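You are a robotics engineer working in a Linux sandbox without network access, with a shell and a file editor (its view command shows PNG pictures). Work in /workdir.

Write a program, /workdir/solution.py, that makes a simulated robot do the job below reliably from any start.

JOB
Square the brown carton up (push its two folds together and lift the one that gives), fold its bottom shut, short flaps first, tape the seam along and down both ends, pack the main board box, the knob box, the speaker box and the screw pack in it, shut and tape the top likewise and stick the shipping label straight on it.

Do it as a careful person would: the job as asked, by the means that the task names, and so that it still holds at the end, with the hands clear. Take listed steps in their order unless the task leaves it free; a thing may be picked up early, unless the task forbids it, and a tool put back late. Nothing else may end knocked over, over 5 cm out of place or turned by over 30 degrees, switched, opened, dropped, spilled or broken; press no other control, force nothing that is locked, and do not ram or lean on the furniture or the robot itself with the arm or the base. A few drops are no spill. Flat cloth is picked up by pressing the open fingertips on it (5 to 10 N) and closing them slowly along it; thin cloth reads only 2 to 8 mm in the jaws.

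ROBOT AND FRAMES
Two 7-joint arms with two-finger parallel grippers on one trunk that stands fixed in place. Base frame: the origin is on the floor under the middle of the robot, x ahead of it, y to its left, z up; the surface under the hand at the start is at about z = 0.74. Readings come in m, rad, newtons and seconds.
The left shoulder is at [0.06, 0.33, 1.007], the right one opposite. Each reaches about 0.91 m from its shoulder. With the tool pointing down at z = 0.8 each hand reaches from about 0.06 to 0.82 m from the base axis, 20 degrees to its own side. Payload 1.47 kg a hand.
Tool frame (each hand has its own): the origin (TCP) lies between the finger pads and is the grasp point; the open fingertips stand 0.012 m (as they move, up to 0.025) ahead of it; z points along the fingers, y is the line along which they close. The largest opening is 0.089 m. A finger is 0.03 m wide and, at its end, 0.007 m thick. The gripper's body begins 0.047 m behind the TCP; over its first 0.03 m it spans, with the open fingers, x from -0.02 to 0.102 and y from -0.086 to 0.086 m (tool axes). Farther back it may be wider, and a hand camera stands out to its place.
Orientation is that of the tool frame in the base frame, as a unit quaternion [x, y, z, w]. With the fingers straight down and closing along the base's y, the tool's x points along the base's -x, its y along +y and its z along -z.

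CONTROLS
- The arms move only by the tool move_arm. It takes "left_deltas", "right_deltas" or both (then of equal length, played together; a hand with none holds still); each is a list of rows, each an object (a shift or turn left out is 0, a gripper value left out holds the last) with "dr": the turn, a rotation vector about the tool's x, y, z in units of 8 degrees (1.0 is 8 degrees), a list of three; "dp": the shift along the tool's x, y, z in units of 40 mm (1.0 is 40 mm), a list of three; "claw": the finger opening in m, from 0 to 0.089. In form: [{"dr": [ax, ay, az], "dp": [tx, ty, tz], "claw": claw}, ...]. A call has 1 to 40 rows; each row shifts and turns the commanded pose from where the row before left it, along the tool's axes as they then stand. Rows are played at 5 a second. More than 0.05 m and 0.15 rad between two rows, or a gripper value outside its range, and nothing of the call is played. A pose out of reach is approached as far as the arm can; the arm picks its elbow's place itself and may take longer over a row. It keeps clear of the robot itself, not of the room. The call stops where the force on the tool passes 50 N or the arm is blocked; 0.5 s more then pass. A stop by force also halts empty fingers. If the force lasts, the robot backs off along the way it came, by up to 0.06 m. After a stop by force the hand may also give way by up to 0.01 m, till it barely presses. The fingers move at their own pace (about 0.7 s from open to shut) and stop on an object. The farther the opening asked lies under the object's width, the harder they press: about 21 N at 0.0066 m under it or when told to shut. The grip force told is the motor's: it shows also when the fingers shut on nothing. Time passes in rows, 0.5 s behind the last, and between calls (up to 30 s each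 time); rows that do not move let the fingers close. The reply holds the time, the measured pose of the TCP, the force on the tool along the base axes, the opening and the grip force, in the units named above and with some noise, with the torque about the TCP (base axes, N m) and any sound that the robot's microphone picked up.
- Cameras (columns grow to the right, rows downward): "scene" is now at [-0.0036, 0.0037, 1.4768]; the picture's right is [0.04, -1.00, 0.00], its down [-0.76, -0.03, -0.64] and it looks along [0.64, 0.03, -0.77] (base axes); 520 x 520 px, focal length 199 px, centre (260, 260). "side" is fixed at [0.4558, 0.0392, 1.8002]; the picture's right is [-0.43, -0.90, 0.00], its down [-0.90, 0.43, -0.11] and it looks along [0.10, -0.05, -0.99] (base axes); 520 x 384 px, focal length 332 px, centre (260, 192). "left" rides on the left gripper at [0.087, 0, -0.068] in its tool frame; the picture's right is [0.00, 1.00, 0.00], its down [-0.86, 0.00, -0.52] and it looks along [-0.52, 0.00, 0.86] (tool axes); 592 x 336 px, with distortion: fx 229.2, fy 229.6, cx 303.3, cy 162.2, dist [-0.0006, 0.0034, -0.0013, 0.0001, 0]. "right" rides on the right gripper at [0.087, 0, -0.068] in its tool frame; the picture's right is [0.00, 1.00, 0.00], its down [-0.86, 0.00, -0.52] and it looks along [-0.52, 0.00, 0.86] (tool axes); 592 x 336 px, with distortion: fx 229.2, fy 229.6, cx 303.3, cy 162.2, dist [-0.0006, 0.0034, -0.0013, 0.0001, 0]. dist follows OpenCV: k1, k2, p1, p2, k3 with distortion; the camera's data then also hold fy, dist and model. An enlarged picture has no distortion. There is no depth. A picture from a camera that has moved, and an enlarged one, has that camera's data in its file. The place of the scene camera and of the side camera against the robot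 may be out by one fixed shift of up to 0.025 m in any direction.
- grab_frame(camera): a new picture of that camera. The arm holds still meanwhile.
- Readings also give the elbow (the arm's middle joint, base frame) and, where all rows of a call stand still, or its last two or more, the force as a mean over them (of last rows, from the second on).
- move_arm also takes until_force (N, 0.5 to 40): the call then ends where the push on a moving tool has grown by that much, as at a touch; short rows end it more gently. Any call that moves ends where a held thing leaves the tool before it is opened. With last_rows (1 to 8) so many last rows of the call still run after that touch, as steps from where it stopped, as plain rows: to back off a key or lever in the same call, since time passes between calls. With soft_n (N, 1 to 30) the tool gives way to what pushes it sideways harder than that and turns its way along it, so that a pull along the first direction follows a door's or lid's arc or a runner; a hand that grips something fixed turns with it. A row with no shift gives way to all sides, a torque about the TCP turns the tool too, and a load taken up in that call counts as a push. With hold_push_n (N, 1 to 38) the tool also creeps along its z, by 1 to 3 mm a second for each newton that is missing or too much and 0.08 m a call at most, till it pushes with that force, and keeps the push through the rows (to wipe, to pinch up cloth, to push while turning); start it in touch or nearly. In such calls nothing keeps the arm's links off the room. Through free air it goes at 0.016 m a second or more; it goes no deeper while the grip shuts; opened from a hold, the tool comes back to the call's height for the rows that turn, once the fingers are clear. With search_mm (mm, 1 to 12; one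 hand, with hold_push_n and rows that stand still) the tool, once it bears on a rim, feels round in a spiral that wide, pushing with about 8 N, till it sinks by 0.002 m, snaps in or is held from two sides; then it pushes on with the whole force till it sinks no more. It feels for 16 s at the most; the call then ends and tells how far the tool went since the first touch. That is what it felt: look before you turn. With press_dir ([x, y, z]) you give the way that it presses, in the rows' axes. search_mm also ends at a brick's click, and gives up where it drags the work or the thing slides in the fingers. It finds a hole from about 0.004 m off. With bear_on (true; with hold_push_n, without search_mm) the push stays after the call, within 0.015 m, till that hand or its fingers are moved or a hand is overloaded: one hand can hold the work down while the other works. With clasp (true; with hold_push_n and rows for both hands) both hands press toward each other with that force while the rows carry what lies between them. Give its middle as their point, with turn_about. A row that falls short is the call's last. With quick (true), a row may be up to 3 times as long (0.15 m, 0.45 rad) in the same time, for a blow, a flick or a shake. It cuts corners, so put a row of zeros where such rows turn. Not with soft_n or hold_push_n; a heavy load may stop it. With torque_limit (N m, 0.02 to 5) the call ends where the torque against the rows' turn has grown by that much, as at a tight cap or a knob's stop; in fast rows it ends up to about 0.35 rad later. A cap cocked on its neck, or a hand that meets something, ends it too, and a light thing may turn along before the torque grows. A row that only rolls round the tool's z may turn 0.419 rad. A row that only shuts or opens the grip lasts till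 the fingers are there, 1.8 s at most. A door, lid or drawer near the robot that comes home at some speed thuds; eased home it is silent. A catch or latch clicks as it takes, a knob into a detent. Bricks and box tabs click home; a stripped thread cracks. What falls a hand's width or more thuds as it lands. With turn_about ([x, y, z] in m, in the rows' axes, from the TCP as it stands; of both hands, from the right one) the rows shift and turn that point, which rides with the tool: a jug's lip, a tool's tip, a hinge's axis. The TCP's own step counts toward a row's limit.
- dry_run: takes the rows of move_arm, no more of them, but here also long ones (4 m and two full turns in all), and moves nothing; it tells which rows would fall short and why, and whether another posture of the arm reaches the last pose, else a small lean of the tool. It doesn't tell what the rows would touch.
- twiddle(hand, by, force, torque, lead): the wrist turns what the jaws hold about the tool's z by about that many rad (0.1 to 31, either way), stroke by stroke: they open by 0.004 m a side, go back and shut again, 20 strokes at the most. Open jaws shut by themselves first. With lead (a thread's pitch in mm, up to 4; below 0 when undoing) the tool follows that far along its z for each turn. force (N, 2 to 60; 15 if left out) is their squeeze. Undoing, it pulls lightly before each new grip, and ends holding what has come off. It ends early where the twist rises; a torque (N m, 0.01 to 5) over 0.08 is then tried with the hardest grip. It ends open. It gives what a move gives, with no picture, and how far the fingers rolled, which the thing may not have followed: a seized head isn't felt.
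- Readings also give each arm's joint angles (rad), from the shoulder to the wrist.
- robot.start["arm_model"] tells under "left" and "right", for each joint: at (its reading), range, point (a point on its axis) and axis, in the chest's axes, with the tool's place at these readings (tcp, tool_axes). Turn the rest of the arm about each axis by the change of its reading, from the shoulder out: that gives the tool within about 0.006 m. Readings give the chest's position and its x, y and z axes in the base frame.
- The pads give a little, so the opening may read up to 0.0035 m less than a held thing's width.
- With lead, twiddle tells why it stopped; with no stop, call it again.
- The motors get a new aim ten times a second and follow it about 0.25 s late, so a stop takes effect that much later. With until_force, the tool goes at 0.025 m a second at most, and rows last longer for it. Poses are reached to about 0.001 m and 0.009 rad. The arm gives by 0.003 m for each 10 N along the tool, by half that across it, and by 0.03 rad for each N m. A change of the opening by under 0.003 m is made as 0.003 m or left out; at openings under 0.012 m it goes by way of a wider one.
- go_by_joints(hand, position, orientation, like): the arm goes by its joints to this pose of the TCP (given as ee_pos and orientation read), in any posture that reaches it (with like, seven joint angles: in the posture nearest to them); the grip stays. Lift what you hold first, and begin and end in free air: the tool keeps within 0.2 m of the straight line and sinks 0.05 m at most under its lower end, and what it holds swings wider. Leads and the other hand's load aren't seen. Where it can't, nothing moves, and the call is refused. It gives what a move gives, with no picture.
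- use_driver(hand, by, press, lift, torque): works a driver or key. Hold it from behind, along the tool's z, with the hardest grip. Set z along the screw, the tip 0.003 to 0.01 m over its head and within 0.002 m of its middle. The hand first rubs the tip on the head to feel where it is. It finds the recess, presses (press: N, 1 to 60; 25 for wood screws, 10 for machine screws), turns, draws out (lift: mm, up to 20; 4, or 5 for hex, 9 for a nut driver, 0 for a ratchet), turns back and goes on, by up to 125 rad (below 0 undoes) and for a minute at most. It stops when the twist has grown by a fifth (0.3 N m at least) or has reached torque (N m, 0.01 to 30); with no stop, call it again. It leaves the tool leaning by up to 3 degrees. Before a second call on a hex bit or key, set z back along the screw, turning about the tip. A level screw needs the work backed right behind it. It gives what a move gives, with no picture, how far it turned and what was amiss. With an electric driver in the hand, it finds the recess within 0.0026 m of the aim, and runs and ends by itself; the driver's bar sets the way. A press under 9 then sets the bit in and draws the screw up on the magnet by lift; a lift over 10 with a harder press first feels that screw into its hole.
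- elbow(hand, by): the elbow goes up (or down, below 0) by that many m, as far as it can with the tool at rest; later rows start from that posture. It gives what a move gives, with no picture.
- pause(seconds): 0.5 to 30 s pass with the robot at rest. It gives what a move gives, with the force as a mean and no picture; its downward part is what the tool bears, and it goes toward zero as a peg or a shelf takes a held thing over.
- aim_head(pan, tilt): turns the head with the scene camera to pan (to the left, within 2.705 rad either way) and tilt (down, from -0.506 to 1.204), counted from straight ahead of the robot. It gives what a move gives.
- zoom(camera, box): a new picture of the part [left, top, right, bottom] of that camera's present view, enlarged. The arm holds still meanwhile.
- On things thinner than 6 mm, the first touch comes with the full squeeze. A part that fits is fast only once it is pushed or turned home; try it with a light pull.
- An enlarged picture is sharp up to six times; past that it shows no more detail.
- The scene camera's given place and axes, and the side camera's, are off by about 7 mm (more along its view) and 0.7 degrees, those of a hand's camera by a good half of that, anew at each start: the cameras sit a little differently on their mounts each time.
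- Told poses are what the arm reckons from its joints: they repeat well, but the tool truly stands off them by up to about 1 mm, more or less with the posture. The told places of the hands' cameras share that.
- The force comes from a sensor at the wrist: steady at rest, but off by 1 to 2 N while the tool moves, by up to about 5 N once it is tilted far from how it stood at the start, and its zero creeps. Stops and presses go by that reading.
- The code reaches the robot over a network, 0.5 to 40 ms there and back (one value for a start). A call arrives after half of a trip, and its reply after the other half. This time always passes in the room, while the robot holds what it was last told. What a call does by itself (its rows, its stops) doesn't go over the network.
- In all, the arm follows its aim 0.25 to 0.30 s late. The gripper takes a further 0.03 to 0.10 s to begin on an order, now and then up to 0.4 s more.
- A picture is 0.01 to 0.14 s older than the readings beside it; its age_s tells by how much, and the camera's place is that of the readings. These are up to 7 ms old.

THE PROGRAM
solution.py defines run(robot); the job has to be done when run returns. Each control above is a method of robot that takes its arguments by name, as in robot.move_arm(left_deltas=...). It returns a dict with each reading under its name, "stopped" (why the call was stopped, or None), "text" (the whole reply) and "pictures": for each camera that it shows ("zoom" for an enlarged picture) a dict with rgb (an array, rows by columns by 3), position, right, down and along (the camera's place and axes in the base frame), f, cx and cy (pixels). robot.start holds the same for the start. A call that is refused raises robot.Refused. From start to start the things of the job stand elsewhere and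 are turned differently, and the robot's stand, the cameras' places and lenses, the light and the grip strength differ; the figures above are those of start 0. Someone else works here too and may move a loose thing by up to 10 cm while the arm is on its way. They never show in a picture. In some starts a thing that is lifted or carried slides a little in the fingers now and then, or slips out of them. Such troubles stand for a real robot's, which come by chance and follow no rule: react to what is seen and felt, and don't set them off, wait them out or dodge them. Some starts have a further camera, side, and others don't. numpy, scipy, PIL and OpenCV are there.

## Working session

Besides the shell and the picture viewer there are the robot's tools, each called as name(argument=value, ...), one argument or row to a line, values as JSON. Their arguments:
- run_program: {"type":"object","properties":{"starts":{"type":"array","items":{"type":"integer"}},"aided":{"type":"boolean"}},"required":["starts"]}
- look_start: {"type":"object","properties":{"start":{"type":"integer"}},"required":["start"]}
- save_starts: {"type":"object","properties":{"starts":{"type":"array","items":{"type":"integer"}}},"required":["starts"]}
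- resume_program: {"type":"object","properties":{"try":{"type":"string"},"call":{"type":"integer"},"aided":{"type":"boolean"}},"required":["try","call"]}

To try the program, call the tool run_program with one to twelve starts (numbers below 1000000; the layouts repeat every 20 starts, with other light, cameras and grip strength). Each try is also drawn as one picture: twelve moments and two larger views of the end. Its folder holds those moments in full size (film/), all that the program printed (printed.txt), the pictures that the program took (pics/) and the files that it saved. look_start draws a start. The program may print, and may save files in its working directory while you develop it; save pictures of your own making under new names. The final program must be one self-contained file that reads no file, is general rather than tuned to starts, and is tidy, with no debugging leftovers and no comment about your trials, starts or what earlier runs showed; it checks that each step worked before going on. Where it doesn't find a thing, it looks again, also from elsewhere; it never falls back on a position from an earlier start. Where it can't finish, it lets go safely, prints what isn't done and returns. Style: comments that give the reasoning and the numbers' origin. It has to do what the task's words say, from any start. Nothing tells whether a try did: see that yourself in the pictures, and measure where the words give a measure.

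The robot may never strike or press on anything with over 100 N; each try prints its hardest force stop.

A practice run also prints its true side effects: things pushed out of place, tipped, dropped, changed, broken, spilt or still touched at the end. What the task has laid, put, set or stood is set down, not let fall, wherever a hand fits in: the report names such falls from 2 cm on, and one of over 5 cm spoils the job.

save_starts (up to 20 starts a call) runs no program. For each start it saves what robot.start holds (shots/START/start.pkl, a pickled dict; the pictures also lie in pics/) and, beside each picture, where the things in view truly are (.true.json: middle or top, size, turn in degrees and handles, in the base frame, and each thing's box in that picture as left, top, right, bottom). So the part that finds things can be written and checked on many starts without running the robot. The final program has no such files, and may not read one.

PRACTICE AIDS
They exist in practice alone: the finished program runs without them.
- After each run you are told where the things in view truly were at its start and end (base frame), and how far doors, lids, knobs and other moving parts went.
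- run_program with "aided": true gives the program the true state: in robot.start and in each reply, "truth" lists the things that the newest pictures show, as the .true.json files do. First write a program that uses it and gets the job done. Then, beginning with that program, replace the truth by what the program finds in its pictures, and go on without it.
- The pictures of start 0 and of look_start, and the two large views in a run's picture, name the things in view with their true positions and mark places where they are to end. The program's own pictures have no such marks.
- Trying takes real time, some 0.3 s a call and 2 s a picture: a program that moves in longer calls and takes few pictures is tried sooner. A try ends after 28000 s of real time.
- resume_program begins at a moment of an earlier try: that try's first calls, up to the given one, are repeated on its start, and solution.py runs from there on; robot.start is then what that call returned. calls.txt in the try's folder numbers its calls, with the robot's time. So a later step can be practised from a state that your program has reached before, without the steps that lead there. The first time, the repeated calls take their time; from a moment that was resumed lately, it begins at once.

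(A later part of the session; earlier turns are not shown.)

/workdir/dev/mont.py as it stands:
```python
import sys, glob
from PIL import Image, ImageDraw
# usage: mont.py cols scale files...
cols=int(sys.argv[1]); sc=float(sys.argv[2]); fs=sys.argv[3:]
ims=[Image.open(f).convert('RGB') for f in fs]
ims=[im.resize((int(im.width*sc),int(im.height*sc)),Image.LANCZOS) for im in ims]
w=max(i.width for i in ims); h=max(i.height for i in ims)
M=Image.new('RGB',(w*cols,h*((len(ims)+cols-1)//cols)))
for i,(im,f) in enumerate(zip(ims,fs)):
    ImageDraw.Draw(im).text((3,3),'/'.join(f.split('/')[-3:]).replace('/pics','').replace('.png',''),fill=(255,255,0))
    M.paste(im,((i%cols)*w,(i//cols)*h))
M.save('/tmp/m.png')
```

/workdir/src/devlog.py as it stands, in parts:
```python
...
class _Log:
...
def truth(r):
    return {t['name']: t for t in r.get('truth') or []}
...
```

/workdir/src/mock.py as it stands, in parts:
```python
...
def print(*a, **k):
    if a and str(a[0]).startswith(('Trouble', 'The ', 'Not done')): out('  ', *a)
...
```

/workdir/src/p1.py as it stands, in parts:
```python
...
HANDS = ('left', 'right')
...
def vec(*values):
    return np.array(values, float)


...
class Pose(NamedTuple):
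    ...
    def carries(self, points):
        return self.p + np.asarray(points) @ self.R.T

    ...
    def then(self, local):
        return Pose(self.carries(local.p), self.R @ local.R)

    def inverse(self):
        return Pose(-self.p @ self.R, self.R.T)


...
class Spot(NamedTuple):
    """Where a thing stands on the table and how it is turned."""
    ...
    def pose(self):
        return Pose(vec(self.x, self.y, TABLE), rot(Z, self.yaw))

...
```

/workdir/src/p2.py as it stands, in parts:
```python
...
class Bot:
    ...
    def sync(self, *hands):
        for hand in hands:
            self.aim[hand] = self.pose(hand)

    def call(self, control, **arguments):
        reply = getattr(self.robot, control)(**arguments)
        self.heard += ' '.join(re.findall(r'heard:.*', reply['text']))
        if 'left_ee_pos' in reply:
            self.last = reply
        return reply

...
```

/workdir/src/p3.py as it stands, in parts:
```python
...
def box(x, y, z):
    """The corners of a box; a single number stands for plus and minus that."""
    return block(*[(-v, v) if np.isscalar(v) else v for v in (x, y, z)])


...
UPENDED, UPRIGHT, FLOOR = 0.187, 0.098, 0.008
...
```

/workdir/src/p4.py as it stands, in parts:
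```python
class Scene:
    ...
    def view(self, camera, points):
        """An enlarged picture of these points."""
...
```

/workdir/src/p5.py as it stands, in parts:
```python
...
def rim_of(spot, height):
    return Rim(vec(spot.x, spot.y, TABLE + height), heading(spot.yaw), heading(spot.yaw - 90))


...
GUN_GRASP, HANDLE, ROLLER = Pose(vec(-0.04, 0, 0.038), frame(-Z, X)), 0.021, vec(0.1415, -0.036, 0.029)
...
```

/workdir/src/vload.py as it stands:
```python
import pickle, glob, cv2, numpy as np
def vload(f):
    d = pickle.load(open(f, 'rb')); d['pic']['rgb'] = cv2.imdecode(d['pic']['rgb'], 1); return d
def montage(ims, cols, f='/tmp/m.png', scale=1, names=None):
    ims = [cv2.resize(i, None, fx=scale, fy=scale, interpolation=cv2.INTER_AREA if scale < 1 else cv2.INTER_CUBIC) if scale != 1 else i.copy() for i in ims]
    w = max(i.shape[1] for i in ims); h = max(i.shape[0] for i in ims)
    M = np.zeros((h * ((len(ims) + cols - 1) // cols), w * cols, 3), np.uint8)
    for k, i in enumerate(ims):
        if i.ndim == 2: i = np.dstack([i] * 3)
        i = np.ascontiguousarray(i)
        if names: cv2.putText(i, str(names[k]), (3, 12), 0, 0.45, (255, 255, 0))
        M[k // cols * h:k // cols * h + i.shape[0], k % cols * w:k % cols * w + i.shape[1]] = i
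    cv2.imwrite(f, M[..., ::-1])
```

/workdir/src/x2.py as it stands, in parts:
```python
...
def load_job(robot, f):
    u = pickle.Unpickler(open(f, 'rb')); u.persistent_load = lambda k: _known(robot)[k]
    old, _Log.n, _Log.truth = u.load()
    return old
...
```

```bash
cd /workdir; cut -c1-230 runs/033_start10/log.txt; cat /tmp/mock_a.txt
```

```text
#0 find the things: call 0 t=0 cpu=1
   joints 2 left [-0.1 -0.5 -0.2  2.1 -0.1  1.5 -0.3] t=5
   joints 3 right [-0.1 -0.5 -0.2  2.1 -0.1  1.5 -0.3] t=8
  look 6 carton scene [ 0.449 -0.116 92.084] 1.00 err 4.5 0.1 0.1 ([0.445, -0.116, 0.742], -88.0, 0) bbf=0.0 btf=0.0 bw=178.0
  look 7 leaflet scene [ 0.759 -0.21   8.351] 0.98  
  look 8 carton scene [ 0.45  -0.116 92.095] 1.00 err 4.6 0.0 0.1 ([0.445, -0.116, 0.742], -88.0, 0) bbf=0.0 btf=0.0 bw=178.0
  look 9 carton scene [ 0.45  -0.116 92.25 ] 1.00 err 4.5 0.2 0.2 ([0.445, -0.116, 0.742], -88.0, 0) bbf=0.0 btf=0.0 bw=178.0
   joints 10 left [ 0.5  0.3  0.8  1.8 -0.8  1.1  1.7] t=16
   joints 16 left [-0.1 -0.5 -0.2  2.1 -0.1  1.5 -0.3] t=27
   joints 17 right [ 0.7 -0.5 -0.1  2.5  2.7 -0.7 -2.3] t=31
   joints 20 right [ 0.8 -0.6 -0.5  2.4 -0.3  1.3 -2.7] t=36
   joints 23 right [-0.1 -0.5 -0.2  2.1 -0.1  1.5 -0.3] t=41
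  calibrate [[-0.0011, 0.012, 0.0259, -0.0138, 0.0011, 0.0072], [-0.0019, 0.0011, -0.0031, -0.0057, -0.0011, 0.0059], [-0.0017, -0.0028, 0.0022, -0.0005, -0.0001, 0.0151]] 0.00027941327876241566
  look 27 leaflet scene [ 0.751 -0.21   7.912] 1.00  
  look 28 label scene NONE 0.53  
  look 29 label scene NONE 0.50  
  look 34 label left [ 0.771 -0.007  8.228] 0.77 err 95.5 -135.9 2.2 
  look 34 label left [ 0.771 -0.007  8.228] 0.77 err 95.5 -135.9 2.2 
  look 36 gun scene [  0.574  -0.588 -12.961] 0.98 err -2.8 -1.7 0.0 
  look 38 main board box scene [  0.425   0.09  -73.636] 1.00 err 1.6 0.4 -0.6 
  look 38 main board box scene [  0.425   0.09  -73.636] 1.00 err 1.6 0.4 -0.6 
  look 40 knob box scene [  0.452   0.231 -64.097] 1.00 err 2.2 1.6 -0.1 
  look 40 knob box scene [  0.452   0.231 -64.097] 1.00 err 2.2 1.6 -0.1 
  look 42 speaker box scene [0.589 0.297 6.611] 1.00 err 4.9 1.1 -0.4 
  look 42 speaker box scene [0.589 0.297 6.611] 1.00 err 4.9 1.1 -0.4 
  look 44 screw pack scene [ 0.571  0.137 19.999] 1.00 err 5.1 1.0 4.0 
  look 44 screw pack scene [ 0.571  0.137 19.999] 1.00 err 5.1 1.0 4.0 
#1 make room: call 44 t=57 cpu=19
  look 45 carton scene [ 0.445 -0.115 91.886] 1.00 err 0.4 0.6 -0.1 ([0.445, -0.116, 0.742], -88.0, 0) bbf=0.0 btf=0.0 bw=178.0
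  look 46 main board box scene [  0.425   0.09  -73.63 ] 1.00 err 1.7 0.5 -0.6 
  look 50 main board box left [  0.425   0.088 -73.567] 1.00 err 2.0 -1.6 -0.6 
TROUBLE call 52 the fingers met something at the main board box run/make_room/move_aside/take/expect
  look 61 carton scene [ 0.446 -0.116 91.888] 1.00 err 0.5 0.5 -0.1 ([0.445, -0.116, 0.742], -88.0, 0) bbf=0.0 btf=0.0 bw=178.0
  look 62 main board box scene [  0.496   0.08  -81.337] 1.00 err 1.8 0.3 -0.3 
  look 63 knob box scene [  0.452   0.231 -64.012] 1.00 err 2.2 1.5 -0.0 
  look 65 speaker box scene [0.589 0.297 6.583] 1.00 err 4.9 1.1 -0.4 
  look 65 speaker box scene [0.589 0.297 6.583] 1.00 err 4.9 1.1 -0.4 
  look 67 screw pack scene [ 0.571  0.137 44.703] 1.00 err 5.1 0.8 -1.3 
  look 67 screw pack scene [ 0.571  0.137 44.703] 1.00 err 5.1 0.8 -1.3 
  look 68 gun scene [  0.574  -0.588 -12.924] 0.97 err -2.9 -1.5 0.1 
#2 square the carton up: call 68 t=101 cpu=45
  look 69 carton scene [ 0.445 -0.116 91.891] 1.00 err 0.5 0.5 -0.1 ([0.445, -0.116, 0.742], -88.0, 0) bbf=0.0 btf=0.0 bw=178.0
  look 70 main board box scene [  0.496   0.08  -81.28 ] 1.00 err 1.8 0.3 -0.3 
  look 71 knob box scene [  0.452   0.231 -64.025] 1.00 err 2.2 1.5 -0.0 
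  look 73 speaker box scene [0.589 0.297 6.638] 1.00 err 4.9 1.1 -0.4 
  look 73 speaker box scene [0.589 0.297 6.638] 1.00 err 4.9 1.1 -0.4 
  look 75 screw pack scene [ 0.571  0.137 67.712] 1.00 err 5.1 1.0 6.7 
  look 75 screw pack scene [ 0.571  0.137 67.712] 1.00 err 5.1 1.0 6.7 
  look 76 gun scene [  0.574  -0.588 -12.911] 0.97 err -2.8 -1.5 0.1 
  look 90 carton scene [ 0.449 -0.256 90.894] 0.97 err 0.1 0.2 -0.1 ([0.449, -0.256, 0.742], -89.0, 0) fbf=0.1 ftf=0.5 lbf=-0.0 ltf=0.0 lw=93.5 rbf=-0.0 rtf=-0.0 rw=93.5
lean 2.7699275737434936
#3 stand it on its head: call 92 t=172 cpu=53
  look 93 carton scene [ 0.449 -0.256 90.897] 0.98 err -0.3 0.4 -0.1 ([0.449, -0.256, 0.742], -89.0, 0) bbf=0.0 btf=0.0 bw=86.5 lbf=-0.0 ltf=0.0 lw=93.5 rbf=-0.0 rtf=-0.0 rw=93.5
squeeze -0.003 9.356132361078219
   !! call 106 move_arm ['stopped in row 4 (left hand): the held thing left the tool; the commanded pose is now the measured one']
  look 109 carton scene [ 0.474 -0.149 89.718] 0.97 err 1.1 -0.9 -1.3 ([0.382, -0.149, 0.879], -89.0, 90) bbf=0.0 bw=91.3 fbf=0.1 lbf=-0.0 ltf=0.0 lw=88.7 rbf=-0.0 rtf=-0.0 rw=88.7
#4 fold the short flaps of the bottom in: call 109 t=203 cpu=58
  look 110 carton scene [ 0.474 -0.149 89.685] 0.97 err 1.0 -0.8 -1.3 ([0.382, -0.149, 0.879], -89.0, 90) bbf=0.0 bw=91.3 fbf=0.1 lbf=-0.0 ltf=0.0 lw=88.7 rbf=-0.0 rtf=-0.0 rw=88.7
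   joints 111 left [-1.2  0.8  1.9  2.1 -0.2  0.8  2.3] t=207
pushes [np.float64(4.1506385050977395), np.float64(4.045021631586166)]
#5 fold one long flap of the bottom in: call 118 t=232 cpu=60
  look 119 carton scene [ 0.475 -0.147 88.744] 0.97 err 1.2 -2.1 -2.3 ([0.382, -0.146, 0.879], -89.0, 90) bbf=0.0 bw=92.1 fbf=0.1 lbf=66.6 ltf=0.0 lw=87.9 rbf=66.9 rtf=-0.0 rw=87.9
pin [0.02 0.13 2.87]
TROUBLE call 128 the short flaps are not where they should be run/fold_far_flap/expect
  look 137 carton scene [ 0.473 -0.143 88.228] 0.95 err 1.0 -0.6 -0.8 ([0.38, -0.14, 0.879], -91.0, 90) bbf=-0.3 bw=92.2 fbf=0.1 rbf=66.9 rtf=-0.0 rw=87.8
pin [-0.12 -0.08  3.03]
#6 turn the seam of the bottom toward the robot: call 153 t=306 cpu=65
  look 154 carton scene [ 0.468 -0.14  87.478] 0.96 err 1.2 -0.1 -0.5 ([0.376, -0.137, 0.879], -92.0, 90) bbf=41.3 bw=92.1 fbf=0.1 ftf=1.0 lbf=84.4 ltf=0.0 lw=87.9 rbf=88.8 rw=87.9
  look 164 carton scene [  0.505  -0.151 179.437] 0.96 err 2.9 -0.2 -0.6 ([0.501, -0.242, 0.879], 0.0, 90) bbf=41.0 bw=92.1 fbf=-0.2 ftf=0.9 lbf=84.3 ltf=0.0 lw=87.9 rbf=88.8 rw=87.9
#7 fold the other long flap of the bottom in: call 164 t=329 cpu=68
  look 165 carton scene [  0.505  -0.151 179.431] 0.94 err 2.8 -0.3 -0.6 ([0.501, -0.242, 0.879], 0.0, 90) bbf=41.0 bw=92.1 fbf=-0.2 ftf=0.9 lbf=84.3 ltf=0.0 lw=87.9 rbf=88.8 rw=87.9
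left -0.0006625531511010863
right 0.00023744684889892564 [ 0.07 -2.21  3.81]
#8 tape the bottom: call 175 t=362 cpu=71
  look 177 carton scene [  0.504  -0.155 179.111] 0.95 err 3.3 -1.0 -0.9 ([0.501, -0.246, 0.879], 0.0, 90) bbf=53.2 btf=1.0 bw=92.0 fbf=52.3 lbf=88.9 lw=88.0 rbf=88.9 rtf=-0.0 rw=88.0
  look 178 gun scene [  0.574  -0.588 -12.93 ] 0.97  
   joints 179 left [ 0.3  0.7  1.   1.1 -0.6  1.6 -2. ] t=373
seam -0.0022965517241380073
  look 184 carton scene [  0.504  -0.156 179.349] 0.70 err 3.3 -0.5 -0.7 ([0.501, -0.247, 0.879], 0.0, 90) bbf=90.3 btf=0.3 bw=92.1 fbf=90.3 ftf=1.8 lbf=90.0 ltf=0.0 lw=87.9
  look 188 gun right [  0.577  -0.588 -12.928] 0.93 err -0.6 -1.4 0.1 
   roll [-0.137 -0.07  15.   ] -0.3
   roll [-0.135 -0.07  15.   ] -0.3
   roll [-0.133 -0.07  15.   ] -0.2
   roll [-0.131 -0.07  15.   ] -0.2
   roll [-0.129 -0.07  15.   ] 0.9
   roll [-0.127 -0.07  15.   ] 2.7
   roll [-0.125 -0.07  15.   ] 4.6
   roll [-0.1247 -0.06   15.    ] 3.6
   roll [-0.1235 -0.045  15.    ] 2.6
   roll [-0.1219 -0.03   15.    ] 2.8
   roll [-0.1203 -0.015  15.    ] 3.8
   roll [-0.1194  0.     15.    ] 2.6
   roll [-0.11   0.012 14.   ] 1.6
   roll [-0.095   0.0108 11.    ] 5.4
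   roll [-0.07  0.01  6.  ] 9.1
   roll [-0.04    0.0103  0.    ] 8.6
   !! call 213 move_arm ['stopped in row 1 (left hand): the held thing left the tool; the commanded pose is now the measured one']
   roll [ 0.      0.0097 14.    ] 3.5
   roll [ 0.04    0.0077 28.    ] 6.5
   roll [ 0.08    0.0065 43.    ] 5.8
   roll [ 0.11   0.005 54.   ] 5.7
   roll [ 0.124 -0.005 56.   ] 1.0
   roll [ 0.1228 -0.012  56.    ] 0.8
   roll [ 0.1216 -0.025  56.    ] 1.3
   roll [ 0.1204 -0.04   56.    ] 1.4
   roll [ 0.1192 -0.055  56.    ] 1.3
   roll [ 0.118 -0.07  56.   ] 1.3
heard heard: rip, ripheard: rip, ripheard: ripheard: ripheard: rip
   !! call 230 move_arm ['heard: snap']
   joints 232 left [-0.1 -0.5 -0.2  2.1 -0.1  1.5 -0.3] t=484
  look 239 carton scene [  0.505  -0.156 179.361] 0.79 err 2.7 -0.0 -0.6 ([0.501, -0.248, 0.879], 0.0, 90) bbf=90.3 fbf=90.2 ftf=1.9 lbf=90.0 lw=87.9
#9 turn it over: call 239 t=497 cpu=79
  look 240 carton scene [  0.505  -0.156 179.346] 0.76 err 3.0 0.0 -0.7 ([0.501, -0.248, 0.879], 0.0, 90) bbf=90.3 fbf=90.2 ftf=1.9 lbf=90.0 ltf=0.0 lw=87.9
squeeze -0.005 9.115621839989828
  look 257 carton scene [  0.503  -0.155 178.751] 0.93 err -2.4 0.9 -0.2 ([0.504, -0.247, 0.79], 179.0, 90) bbf=90.0 btf=-0.0 bw=92.1 fbf=90.0 ftf=1.4 ltf=0.0 lw=87.9 rtf=-0.0 rw=87.9
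END call 257 t=540 cpu=84 ([0.504, -0.247, 0.79], 179.0, 90) bbf=90.0 btf=-0.0 bw=92.1 fbf=90.0 ftf=1.4 ltf=0.0 lw=87.9 rtf=-0.0 rw=87.9
== layout 10
   aside main board box [  0.42   0.09 107.  ] -> [0.44 0.12 0.  ]
~^^^^^^
  File "p5.py", line 586, in pack
    self.set_down('left', slot, FLOOR, 0.2, 0.19)
    ~~~~~~~~~~~~~^^^^^^^^^^^^^^^^^^^^^^^^^^^^^^^^
  File "p5.py", line 170, in set_down
    bot.touch(hand, at.raised(-0.012), 4)
    ~~~~~~~~~^^^^^^^^^^^^^^^^^^^^^^^^^^^^
  File "p2.py", line 183, in touch
    return bool(self.play(self.rows({hand: [goal]}, 0.003, 0.05), until_force=force))
                ~~~~~~~~~^^^^^^^^^^^^^^^^^^^^^^^^^^^^^^^^^^^^^^^^^^^^^^^^^^^^^^^^^^^
  File "p2.py", line 144, in play
    reply = self.call('move_arm', **deltas, **options)
  File "p2.py", line 127, in call
    reply = getattr(self.robot, control)(**arguments)
  File "/workdir/src/mock.py", line 61, in move_arm
    assert len({len(v) for v in D.values()}) == 1 and 1 <= len(next(iter(D.values()))) <= 40
           ^^^^^^^^^^^^^^^^^^^^^^^^^^^^^^^^^^^^^^^^^^^^^^^^^^^^^^^^^^^^^^^^^^^^^^^^^^^^^^^^^
AssertionError

   table left -0.005 make_room:225/move_aside:252/set_down:175
   table left -0.003 square_up:297
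   strain right -2.630 tip_up:357/carry:327/approach:263
   links right 0.048 tip_up:357/carry:340
   strain left -2.904 fold_short_flaps:409/approach:263
   strain right -2.808 fold_short_flaps:409/approach:263
   links left 0.053 fold_short_flaps:412
   links right 0.053 fold_short_flaps:412
   hand-hand 0.016 fold_last_flap:463
   strain right -2.728 tape:484/run_gun:509
   hand-hand 0.018 tape:484/run_gun:538/roll:519
   sim 462 s, 191 calls, 12 jumps, cpu 76
== layout 0
   aside screw pack [ 0.81 -0.06 62.  ] -> [  0.56   0.16 180.  ]
~^^^^^^
  File "p5.py", line 586, in pack
    self.set_down('left', slot, FLOOR, 0.2, 0.19)
    ~~~~~~~~~~~~~^^^^^^^^^^^^^^^^^^^^^^^^^^^^^^^^
  File "p5.py", line 170, in set_down
    bot.touch(hand, at.raised(-0.012), 4)
    ~~~~~~~~~^^^^^^^^^^^^^^^^^^^^^^^^^^^^
  File "p2.py", line 183, in touch
    return bool(self.play(self.rows({hand: [goal]}, 0.003, 0.05), until_force=force))
                ~~~~~~~~~^^^^^^^^^^^^^^^^^^^^^^^^^^^^^^^^^^^^^^^^^^^^^^^^^^^^^^^^^^^
  File "p2.py", line 144, in play
    reply = self.call('move_arm', **deltas, **options)
  File "p2.py", line 127, in call
    reply = getattr(self.robot, control)(**arguments)
  File "/workdir/src/mock.py", line 61, in move_arm
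    assert len({len(v) for v in D.values()}) == 1 and 1 <= len(next(iter(D.values()))) <= 40
           ^^^^^^^^^^^^^^^^^^^^^^^^^^^^^^^^^^^^^^^^^^^^^^^^^^^^^^^^^^^^^^^^^^^^^^^^^^^^^^^^^
AssertionError

   table right -0.007 make_room:225/move_aside:252/set_down:175
   table left -0.003 square_up:297
   strain right -3.974 tip_up:357/carry:327/approach:263
   links right 0.030 tip_up:357/carry:340
   strain left -2.974 fold_short_flaps:409/approach:263
   strain right -2.814 fold_short_flaps:409/approach:263
   links left 0.053 fold_short_flaps:412
   links right 0.053 fold_short_flaps:412
   hand-hand 0.016 fold_last_flap:463
   strain right -2.728 tape:484/run_gun:509
   hand-hand 0.018 tape:484/run_gun:538/roll:519
   sim 474 s, 192 calls, 8 jumps, cpu 89
```

View /workdir/runs/033_start10/film.png

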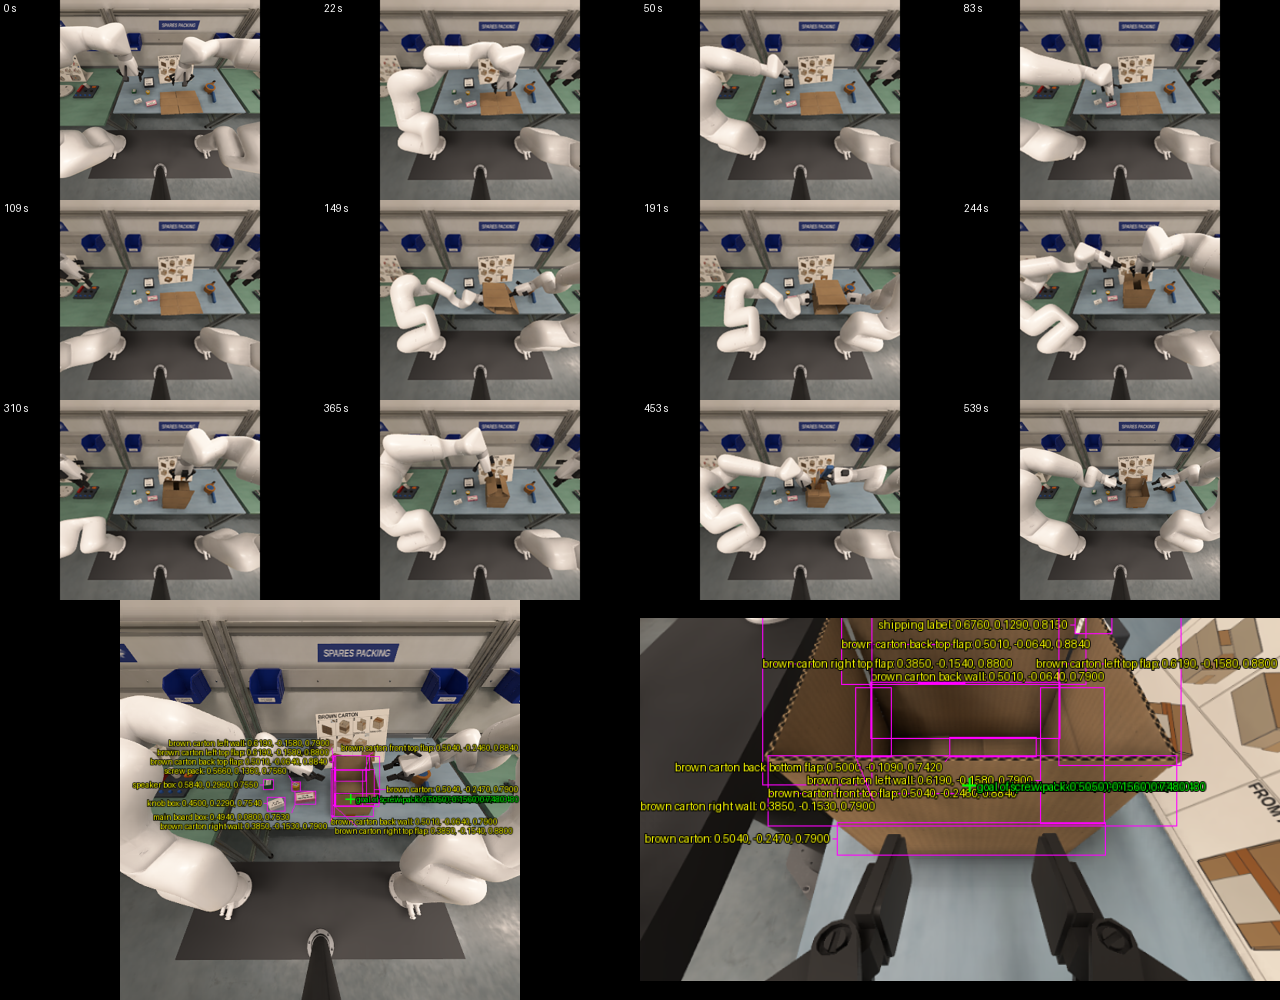

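```bash
cd /workdir/src; sed -n 47,62p ../runs/033_start10/calls.txt | cut -c1-200; cat > sh.py <<'E'
# sh.py run cols scale n n n ... : montage of saved zooms
import sys
from vload import *
run = glob.glob('/workdir/runs/%s*' % sys.argv[1])[0]
ns = [int(a) for a in sys.argv[4:]]
montage([vload('%s/v%03d.pkl' % (run, n))['pic']['rgb'] for n in ns], int(sys.argv[2]), scale=float(sys.argv[3]), names=ns)
E
python3 sh.py 033 3 0.9 28 34 50 184 239 257; python3 - <<'E'
from vload import *
for n in (46, 50, 61, 62):
    print(n, [(t['centre'], t['yaw']) for t in vload('../runs/033_start10/v%03d.pkl' % n)['truth'] if t['name'] == 'main board box'])
E
```

```text
47 82.9 s move_arm
48 84.0 s move_arm
49 85.0 s pause
50 85.0 s zoom
51 87.2 s move_arm
52 90.1 s move_arm
53 91.5 s move_arm
54 92.2 s move_arm
55 94.4 s move_arm
56 97.3 s move_arm
57 98.5 s move_arm
58 99.2 s move_arm
59 100.0 s move_arm
60 100.9 s move_arm
61 100.9 s zoom
62 101.2 s zoom
46 [([0.423, 0.09, 0.753], 17.0)]
50 [([0.423, 0.09, 0.753], 17.0)]
61 [([0.494, 0.08, 0.753], 9.0)]
62 [([0.494, 0.08, 0.753], 9.0)]
```

View /tmp/m.png

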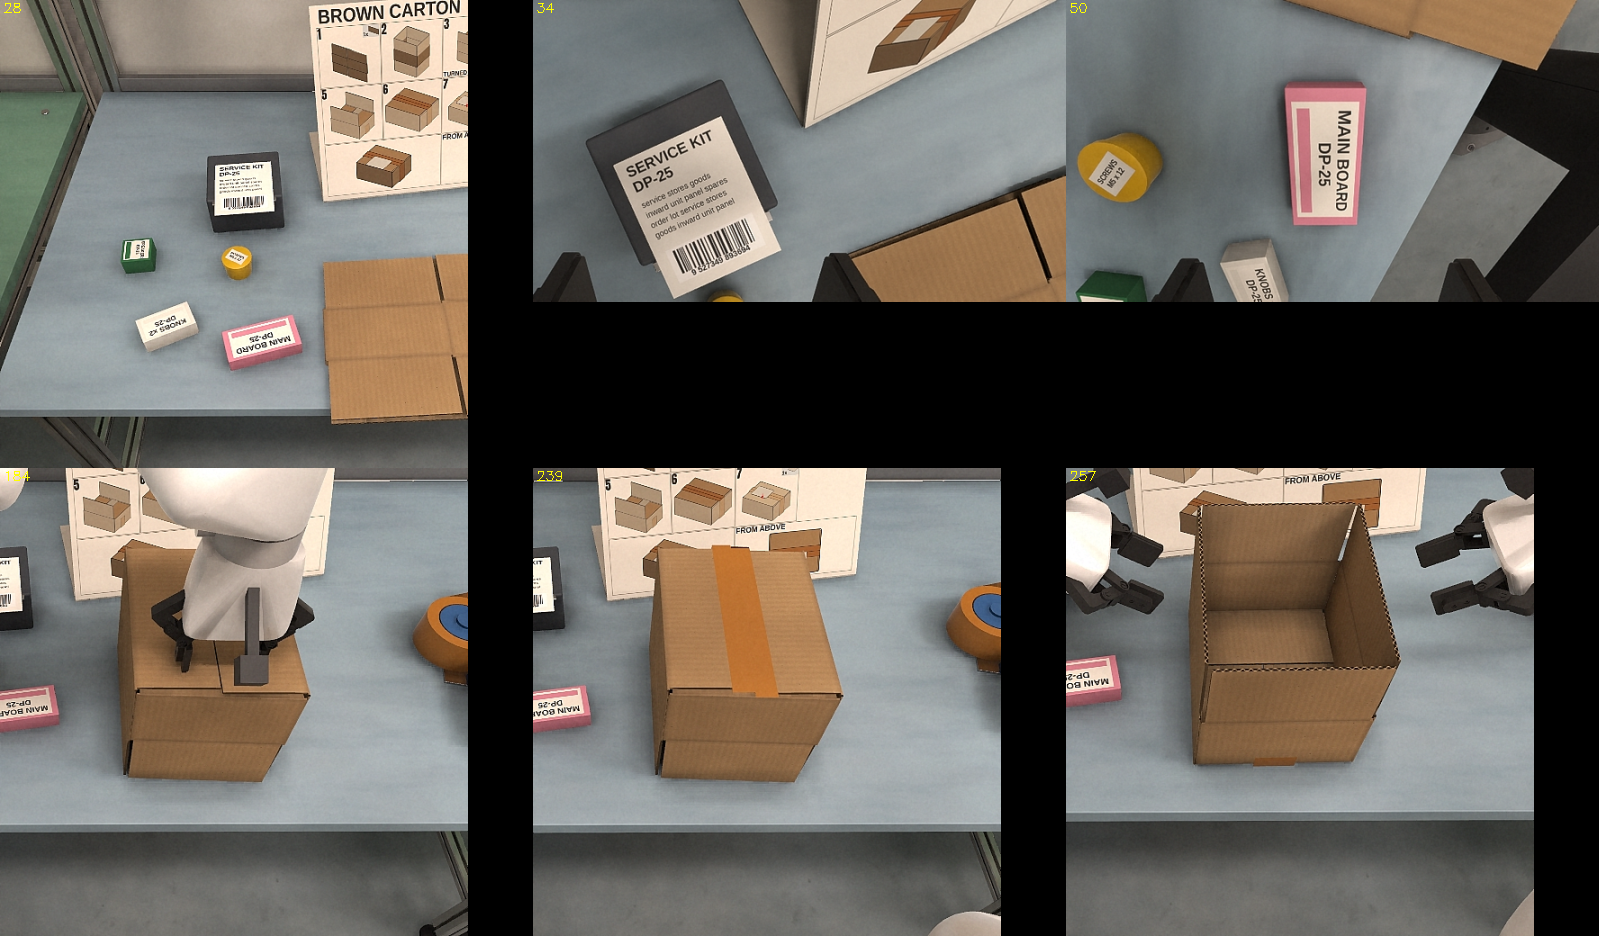

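```bash
cd /workdir; sed -n 186,231p runs/033_start10/calls.txt | tr '\n' ';'; echo; grep -v "^ *!!" runs/025_start10/log.txt | cut -c1-200 | tail -40; cat dev/e18.py | head -90
```

```text
186 385.7 s move_arm;187 386.7 s pause;188 386.7 s zoom;189 388.4 s move_arm;190 392.2 s move_arm;191 393.5 s move_arm;192 395.7 s move_arm;193 399.9 s move_arm;194 401.6 s move_arm;195 404.4 s move_arm;196 407.9 s move_arm;197 409.7 s move_arm;198 411.0 s move_arm;199 412.4 s move_arm;200 413.7 s move_arm;201 415.1 s move_arm;202 416.4 s move_arm;203 417.7 s move_arm;204 419.5 s move_arm;205 421.4 s move_arm;206 423.4 s move_arm;207 425.3 s move_arm;208 427.3 s move_arm;209 429.4 s move_arm;210 431.0 s move_arm;211 432.5 s move_arm;212 434.3 s move_arm;213 435.6 s move_arm;214 436.3 s move_arm;215 438.1 s move_arm;216 439.8 s move_arm;217 441.1 s move_arm;218 443.2 s move_arm;219 448.0 s move_arm;220 452.5 s move_arm;221 457.3 s move_arm;222 461.0 s move_arm;223 463.8 s move_arm;224 465.3 s move_arm;225 467.1 s move_arm;226 469.0 s move_arm;227 471.0 s move_arm;228 472.9 s move_arm;229 477.7 s move_arm;230 479.6 s move_arm;231 480.9 s move_arm;
to [-0.123 -0.06  15.   ] roller m -0.1292 h -0.0016 z -0.0599 F m -6.0 h 0.7 z -0.1 T m -0.04 h -0.56 z -0.21 w 0.022 L [-2.8  0.3 13.8]
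to [-0.1238 -0.055  15.    ] roller m -0.1286 h -0.0022 z -0.0561 F m -4.6 h 0.0 z -1.0 T m 0.04 h -0.41 z -0.19 w 0.022 L [-2.8  0.3 13.9]
to [-0.1235 -0.045  15.    ] roller m -0.1269 h -0.0015 z -0.0467 F m -3.2 h 0.2 z -0.9 T m 0.03 h -0.27 z -0.15 w 0.022 L [-1.8  0.  13.5]
to [-0.122 -0.03  15.   ] roller m -0.1266 h -0.0018 z -0.0307 F m -3.6 h -0.1 z -0.7 T m 0.01 h -0.44 z -0.07 w 0.022 L [-1.8  0.  13.5]
to [-0.1209 -0.015  15.    ] roller m -0.1261 h -0.0020 z -0.0151 F m -4.3 h 0.1 z -0.1 T m 0.03 h -0.57 z -0.10 w 0.022 L [-1.9  0.  13.5]
to [-0.1203  0.     15.    ] roller m -0.1251 h -0.0013 z -0.0000 F m -3.4 h -0.2 z 1.3 T m 0.03 h -0.50 z -0.13 w 0.022 L [-1.6  0.  13.5]
to [-0.1199  0.006  15.    ] roller m -0.1216 h -0.0002 z 0.0047 F m -1.5 h 0.1 z 0.4 T m -0.01 h -0.10 z -0.06 w 0.022 L [-1.8 -0.1 13.4]
to [-0.1186  0.0104 15.    ] roller m -0.1184 h -0.0004 z 0.0092 F m -0.7 h 0.2 z 0.9 T m 0.00 h 0.05 z -0.03 w 0.022 L [-1.6 -0.1 13.5]
to [-0.1168  0.012  15.    ] roller m -0.1174 h -0.0004 z 0.0107 F m -0.3 h 0.1 z 0.2 T m -0.00 h 0.13 z -0.02 w 0.022 L [-1.7 -0.1 13.4]
to [-0.04   0.012  0.   ] roller m -0.0396 h 0.0005 z 0.0128 F m -1.0 h 0.3 z 7.9 T m -0.04 h 0.18 z -0.04 w 0.022 L [-1.4 -0.2 13.3]
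   STATE  ([0.513, -0.257, 0.879], 10.0, 90) bbf=90.2 btf=-0.8 bw=92.1 fbf=90.2 lbf=90.0 ltf=0.0 lw=87.9 rbf=90.0
pin t=381.8 l [0.4583, -0.0981, 0.9498] F[-4.4, 0.2, 18.3] w0.0000 r [0.5758, -0.1609, 1.1218] F[-0.2, 0.0, -4.3] w0.0220
   STATE  ([0.514, -0.259, 0.879], 10.0, 90) bbf=90.2 btf=-2.4 bw=92.1 fbf=90.2 lbf=89.9 lw=87.9 rbf=90.0 rw=87.9
to [ 0.04   0.01  28.535] roller m 0.0406 h 0.0015 z 0.0112 F m 0.0 h -0.1 z 3.0 T m 0.05 h 0.09 z -0.02 w 0.022 L [-4.1 -0.1 18. ]
to [ 0.117  0.008 56.   ] roller m 0.1170 h 0.0017 z 0.0096 F m 0.4 h 0.4 z 4.1 T m 0.06 h -0.17 z -0.01 w 0.022 L [-4.1 -0.1 18. ]
to [ 0.1208  0.0069 56.    ] roller m 0.1244 h 0.0017 z 0.0070 F m 3.0 h 0.0 z 4.9 T m 0.05 h 0.04 z -0.04 w 0.022 L [-3.9 -0.2 17.9]
to [ 0.1237  0.004  56.    ] roller m 0.1276 h 0.0018 z 0.0026 F m 0.9 h 0.2 z 0.5 T m -0.03 h 0.32 z -0.02 w 0.022 L [-4.  -0.1 18. ]
to [ 0.1248  0.     56.    ] roller m 0.1275 h 0.0022 z 0.0020 F m 5.5 h 0.1 z 8.2 T m 0.07 h -0.08 z -0.05 w 0.022 L [-3.6 -0.4 17.7]
to [ 0.125 -0.005 56.   ] roller m 0.1305 h 0.0028 z -0.0085 F m 2.6 h 0.3 z 0.3 T m 0.01 h 0.59 z -0.05 w 0.022 L [-2.7 -0.5 17.6]
to [ 0.124 -0.015 56.   ] roller m 0.1302 h 0.0021 z -0.0185 F m 2.8 h 0.2 z 0.2 T m 0.01 h 0.63 z -0.04 w 0.022 L [-2.8 -0.5 17.6]
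to [ 0.123 -0.03  56.   ] roller m 0.1295 h 0.0026 z -0.0341 F m 3.8 h 0.7 z 0.3 T m -0.00 h 0.75 z -0.03 w 0.022 L [-2.5 -0.3 17.5]
to [ 0.1224 -0.045  56.    ] roller m 0.1291 h 0.0028 z -0.0496 F m 4.1 h 0.5 z -0.1 T m -0.04 h 0.82 z -0.03 w 0.022 L [-2.1 -0.5 17.5]
to [ 0.122 -0.06  56.   ] roller m 0.1287 h 0.0030 z -0.0640 F m 4.3 h 0.4 z 0.4 T m 0.02 h 0.81 z -0.04 w 0.022 L [-1.9 -0.5 17.5]
   STATE  ([0.516, -0.258, 0.879], 11.0, 90) bbf=90.3 btf=-2.0 bw=92.1 fbf=90.2 lbf=90.0 lw=87.9 rbf=90.0 rw=87.9
   J [0.508, 0.145, 0.258, 2.112, 0.74, 0.469, -2.813] [-0.623, -0.237, 0.026, 2.777, 0.906, 1.981, -0.487]
to [ 0.122 -0.06  68.   ] roller m 0.1235 h -0.0006 z -0.0659 F m -12.9 h 0.1 z 1.8 T m -0.04 h 1.42 z 0.12 w 0.0364 L [-2.1  0.1 17.6]
to [ 0.122 -0.06  80.   ] roller m 0.1266 h -0.0060 z -0.0722 F m -11.2 h 29.1 z 10.0 T m 2.44 h 1.94 z -2.33 w 0.0432 L [-2.2  0.1 17.5]
   J [0.508, 0.145, 0.258, 2.112, 0.738, 0.469, -2.813] [-0.648, -0.211, -0.049, 2.944, 0.801, 1.791, -1.035]
to [ 0.135 -0.06  70.   ] roller m 0.1367 h -0.0001 z -0.0621 F m -2.3 h 4.3 z -1.6 T m 0.35 h 0.26 z -0.48 w 0.0317 L [-2.1  0.  17.5]
to [ 0.145 -0.06  70.   ] roller m 0.1461 h -0.0021 z -0.0639 F m -6.5 h 5.9 z -1.1 T m 0.51 h 0.67 z -0.70 w 0.032 L [-2.2  0.2 17.5]
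to [ 0.16 -0.06 70.  ] roller m 0.1611 h -0.0024 z -0.0646 F m -9.6 h 8.9 z -2.8 T m 0.66 h 0.74 z -0.87 w 0.0324 L [-2.   0.  17.5]
to [ 0.175 -0.06  70.   ] roller m 0.1739 h -0.0040 z -0.0657 F m -15.4 h 11.6 z -4.9 T m 0.69 h 0.74 z -1.24 w 0.0328 L [-2.3  0.3 17.8]
to [ 0.19 -0.06 70.  ] roller m 0.1739 h -0.0040 z -0.0656 F m -15.3 h 11.6 z -4.9 T m 0.67 h 0.72 z -1.24 w 0.0328 L [-2.   0.  17.5]
to [ 0.205 -0.06  70.   ] roller m 0.1740 h -0.0039 z -0.0656 F m -15.2 h 11.8 z -4.8 T m 0.70 h 0.71 z -1.24 w 0.0328 L [-1.9  0.  17.6]
to [ 0.22 -0.06 70.  ] roller m 0.1738 h -0.0036 z -0.0654 F m -15.2 h 11.8 z -4.8 T m 0.68 h 0.72 z -1.23 w 0.0328 L [-2.  -0.1 17.5]
   STATE  ([0.516, -0.256, 0.879], 11.0, 90) bbf=90.3 btf=-0.5 bw=92.1 fbf=90.2 lbf=90.0 lw=87.9 rbf=90.0 rw=87.9
   ready left direct 1.93 best 0.32 [-0.13  0.92  0.57  1.26  1.33  1.47 -2.07] [-0.09  1.14  0.52  1.2   1.28  1.48 -2.22]
   lowest 1.055 arm gap 0.554
   J [-0.134, 0.934, 0.583, 1.243, 1.319, 1.464, -2.066] [-0.504, -0.351, -0.377, 2.978, 0.611, 1.892, -0.822]
   STATE  ([0.516, -0.256, 0.879], 11.0, 90) bbf=90.3 btf=-0.5 bw=92.1 fbf=90.2 lw=87.9 rbf=90.0 rtf=0.0 rw=87.9
ROLLER = V(0.1815, -0.036, -0.009)
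def gunpose(roller, m, al):
    h = np.cross(m, Z); ca, sa = cs(al)
    G = np.column_stack([-Z * ca - m * sa, -m * ca + Z * sa, -h])
    return roller - G @ ROLLER, G @ NAT
def run(robot):
    b, T = begin(robot); A = arms(robot)
    m = rot(Z, 190) @ X; h = np.cross(m, Z); c = V(0.5, -0.1655, 0.927)
    F0 = V(-0.2, -0.2, -4.4)
    def G(a, z, al): return gunpose(c + m * a + Z * z, m, al)
    def rep(tag):
        p, R = b.pose('right'); r = p + R @ NAT @ ROLLER - c; F = b.force('right') - F0; t = np.array(b.r['right_torque'])
        print(tag, 'roller m %.4f h %.4f z %.4f' % (r @ m, r @ h, r[2]), 'F m %.1f h %.1f z %.1f' % (F @ m, F @ h, F[2]), 'T m %.2f h %.2f z %.2f' % (t @ m, t @ h, t[2]), 'w', b.r['right_gripper_width'], 'L', b.force('left'))
    def roll(pts, n):
        for p in pts:
            g = G(*p); b.play({'right': b.line(b.cmd['right'], g, n) + [g] * 2}); rep('to %s' % (np.round(p, 4),))
    b.cmd['right'] = (b.cmd['right'][0] + Z * 0.0012, b.cmd['right'][1])
    roll([(-.135, -.06, 15), (-.126, -.06, 15), (-.123, -.06, 15)], 3)
    a = -.123
    for z in (-.055, -.045, -.03, -.015, 0):
        a += np.clip(5 + (b.force('right') - F0) @ m, -2, 2) * 0.0008
        roll([(a, z, 15)], 3)
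    roll([(-0.1168 + (a + 0.1168) * cs(ph)[0], 0.012 * cs(ph)[1], 15) for ph in (30, 60, 90)], 3)
    roll([(-.04, 0.012, 0)], 12)
    RQ = leaning(h, 35, x=m); pin = tipped(c + m * 0.03 + h * 0.068 + Z * 0.002, RQ, (0, 0.007 * np.sign(RQ[2, 1] * -1), 0.0243))
    b.sync(['left']); b.go(left=up(b.cmd['left'], 0.025)); b.grip('left', 0.0, 2); state(b.r)
    b.go(left=up(pin, 0.015)); b.go(left=pin, step=0.005)
    b.play({'left': [b.cmd['left']] * 8}, hold_push_n=18, bear_on=True, press_dir=(RQ.T @ -Z).tolist()); b.show('pin'); state(b.r)
    roll([(a, np.interp(a, (-.04, .117), (0.012, 0.008)), np.interp(a, (-.04, .117), (0, 56))) for a in (.04, .117)], 12)
    roll([(0.1168 + 0.008 * cs(ph)[1], 0.008 * cs(ph)[0], 56) for ph in (30, 60, 90)], 3)
    a = 0.1248
    for z in (-.005, -.015, -.03, -.045, -.06):
        a += np.clip((b.force('right') - F0) @ m - 5, -2, 2) * 0.0005
        roll([(a, z, 56)], 3)
    state(b.r); jt(b)
    roll([(a, -.06, 68), (a, -.06, 80)], 4); jt(b)
    for a in (.135, .145, .16, .175, .19, .205, .22):
        roll([(a, -.06, 70)], 2)
    snap(robot, c + m * 0.13 - Z * 0.03, 35)
    b.sync(['left']); b.go(left=up(b.cmd['left'], 0.05)); state(b.r)
    b.go(left=(c + h * 0.3 + Z * 0.2, None))
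    P = cam_pose(c - m * 0.19 + h * 0.17 + Z * 0.09, c - m * 0.11 + Z * 0.02, up=Z)
    ready(b, A, 'left', [up(P, 0.12), P]); b.go(left=P); r = robot.grab_frame(camera='left'); state(r)
    zoom_at(robot, 'left', r['pictures']['left'], c - m * 0.117 - Z * 0.02, 100)
```

```bash
cd /workdir/src; cat > x3.py <<'E'
def run(robot):
    _Log.keep = True; job = load_job(robot, '/workdir/runs/033_start10/job08.pkl'); b = job.bot; b.last = robot.start; b.sync(*HANDS); s = job.scene
    r = b.call('pause', seconds=0.5); print(r['text'])
    s.view('right', b.pose('right').carries(box(0.3, 0.3, (0.05,))))
    print([ (k, v) for k, v in _Log.truth.items() if 'gun' in k or 'tape' in k or k in ('brown carton', 'brown carton inside')])
    s.view('scene', vec(0.4, -0.156, 0.9) + box(0.08, 0.08, 0.08))
    s.view('left', b.pose('left').carries(box(0.3, 0.3, (0.05,))))
    print([ (k, v) for k, v in _Log.truth.items() if 'gun' in k or 'tape' in k])
    rim = rim_of(Spot(0.504, -0.156, 179.35), UPENDED); g = b.pose('right').then(GUN_GRASP.inverse()); p = g.carries(ROLLER) - rim.c
    print(p @ rim.m, p @ rim.h, p[2], g.carries((0, 0.017, 0.029)))
    robot.grab_frame(camera='side')
E
cat > dx.sh <<'E'
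#!/bin/bash
cd /workdir/src; cat p1.py p2.py p3.py p4.py p5.py devlog.py x2.py $1 > ../solution.py
python3 -c "import ast;ast.parse(open('/workdir/solution.py').read())"
E
chmod +x dx.sh; ./dx.sh x3.py
```

```text
(no output)
```

resume_program(
  try="033_start10",
  call=227,
  aided=true,
)

```text
start 10: the program ran to its end; ended at 474 s after 7 calls; force stops 0; side effects: sk carton back bottom is still touched; sk gun is still touched; picture: runs/034_start10/film.png
truly, at the start (base frame, m): brown carton middle [0.445, -0.116, 0.742], turned -88.0 degrees; main board box middle [0.423, 0.09, 0.753], turned 17.0 degrees; brown carton inside top [0.403, -0.117, 0.833], turned -88.0 degrees; knob box middle [0.45, 0.229, 0.754], turned 26.0 degrees; speaker box middle [0.584, 0.296, 0.755], turned 97.0 degrees; screw pack middle [0.566, 0.136, 0.756], turned -119.0 degrees; shipping label middle [0.676, 0.129, 0.815], turned -84.0 degrees; brown carton left wall middle [0.444, -0.091, 0.749], turned to 2.0 degrees (shut 90.0, open 0.0); brown carton left bottom flap middle [0.354, -0.094, 0.749], turned to 0.0 degrees (shut 90.0, open 0.0); brown carton front bottom flap middle [0.351, -0.119, 0.742], turned to 0.0 degrees (shut 90.0, open 0.0); brown carton left top flap middle [0.534, -0.087, 0.749], turned to 0.0 degrees (shut 90.0, open 0.0); brown carton front top flap middle [0.539, -0.112, 0.742], turned to 0.0 degrees (shut 90.0, open 0.0); brown carton back wall middle [0.452, -0.295, 0.752], turned to 178.0 degrees (shut 90.0, open 0.0); brown carton back bottom flap middle [0.358, -0.299, 0.752], turned to 0.0 degrees (shut 90.0, open 0.0); brown carton back top flap middle [0.546, -0.292, 0.752], turned to 0.0 degrees (shut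 90.0, open 0.0); label feeder middle [0.702, 0.131, 0.777], turned -84.0 degrees
truly, at the end (base frame, m): brown carton middle [0.501, -0.25, 0.879], turned 0.0 degrees; main board box middle [0.494, 0.08, 0.753], turned 9.0 degrees; brown carton inside top [0.502, -0.158, 0.921], turned 0.0 degrees; knob box middle [0.45, 0.229, 0.754], turned 26.0 degrees; speaker box middle [0.584, 0.296, 0.755], turned 97.0 degrees; screw pack middle [0.566, 0.136, 0.756], turned -119.0 degrees; shipping label middle [0.676, 0.129, 0.815], turned -84.0 degrees; brown carton back bottom flap middle [0.508, -0.112, 0.927], turned to 90.3 degrees (shut 90.0, open 0.0); blue tape gun middle [0.303, -0.152, 1.018], turned -1.0 degrees; brown carton back wall middle [0.508, -0.066, 0.879], turned to 92.1 degrees (shut 90.0, open 0.0); brown carton left bottom flap middle [0.434, -0.159, 0.923], turned to 90.0 degrees (shut 90.0, open 0.0); brown carton front bottom flap middle [0.501, -0.204, 0.927], turned to 90.3 degrees (shut 90.0, open 0.0); brown carton right bottom flap middle [0.576, -0.157, 0.923], turned to 90.0 degrees (shut 90.0, open 0.0); brown carton left wall middle [0.388, -0.158, 0.879], turned to 87.9 degrees (shut 90.0, open 0.0); brown carton back top flap middle [0.508, -0.065, 0.785], turned to -1.5 degrees (shut 90.0, open 0.0); brown carton right wall middle [0.622, -0.159, 0.879], turned to 87.9 degrees (shut 90.0, open 0.0)
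truly, parts that move: brown carton left wall turns from 90 (shut) to 0 (open) degrees: 2 at the start, 2 to 135 on the way, 87.9 at the end; brown carton left bottom flap turns from 90 (shut) to 0 (open) degrees: 0 at the start, 0 to 111.2 on the way, 90 at the end; brown carton front bottom flap turns from 90 (shut) to 0 (open) degrees: 0 at the start, -0.2 to 90.3 on the way, 90.3 at the end; brown carton left top flap turns from 90 (shut) to 0 (open) degrees: 0 at the start, 0 to 0 on the way, 0 at the end; brown carton front top flap turns from 90 (shut) to 0 (open) degrees: 0 at the start, 0 to 3.7 on the way, 3.2 at the end; brown carton back wall turns from 90 (shut) to 0 (open) degrees: 178 at the start, 45 to 178 on the way, 92.1 at the end; brown carton back bottom flap turns from 90 (shut) to 0 (open) degrees: 0 at the start, -0.3 to 90.3 on the way, 90.3 at the end; brown carton back top flap turns from 90 (shut) to 0 (open) degrees: 0 at the start, -1.7 to 1.1 on the way, -1.5 at the end
```

```bash
cd /workdir; cut -c1-900 runs/034_start10/log.txt; python3 dev/mont.py 2 1 $(ls runs/034_start10/pics/*.png | tail -4)
```

```text
clock: 472.0
left_ee_pos: [0.4761, -0.0812, 0.9496]
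left_orientation: [0.009, 0.951, -0.309, 0.001]
left_contact_force: [-2.7, 0.1, 17.2]
left_mean force: [-2.71, 0.09, 17.16]
left_still pressing with: 18
left_torque: [-0.06, 0.03, 0.02]
left_gripper_width: 0.0
left_gripper_force: 20.0
left_joint angles: [-0.579, 0.705, 1.382, 2.047, -0.351, 0.55, -2.293]
left_elbow: [0.2531, 0.3951, 1.2242]
right_ee_pos: [0.2557, -0.1592, 1.0091]
right_orientation: [-0.676, 0.189, 0.18, 0.689]
right_contact_force: [-1.4, -0.4, 7.1]
right_mean force: [-1.34, -0.11, 7.14]
right_torque: [-0.05, -1.63, -0.07]
right_gripper_width: 0.0331
right_gripper_force: 25.2
right_joint angles: [-0.112, -0.604, -0.367, 3.033, 1.143, 1.682, -0.339]
right_elbow: [-0.0669, -0.335, 1.276]
chest position: [-0.0005, 0.0002, 1.0071]
chest axes: [[1.0, 0.0, 0.0005], [0.0, 1.0, -0.0001], [-0.0005, 0.0001, 1.0]]
head pan, tilt: [0.0, 0.948]
[('brown carton', {'name': 'brown carton', 'centre': [0.501, -0.25, 0.879], 'size': [0.23, 0.096, 0.004], 'yaw': 0.0, 'tilt': 90, 'foot_top_z': [0.831, 0.927]}), ('brown carton inside', {'name': 'brown carton inside', 'top': [0.502, -0.158, 0.921], 'size': [0.218, 0.168], 'yaw': 0.0}), ('blue tape gun', {'name': 'blue tape gun', 'centre': [0.303, -0.152, 1.018], 'size': [0.307, 0.125, 0.058], 'yaw': -1.0, 'tilt': 90, 'foot_top_z': [0.926, 1.109], 'handles': [[0.208, -0.15, 1.019]]})]
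[('blue tape gun', {'name': 'blue tape gun', 'centre': [0.303, -0.152, 1.018], 'size': [0.307, 0.125, 0.058], 'yaw': -1.0, 'tilt': 90, 'foot_top_z': [0.926, 1.109], 'handles': [[0.208, -0.15, 1.019]]})]
0.10946232196039804 0.003955414759301253 -0.04031809509330686 [ 0.2991 -0.1509  1.0038]
```

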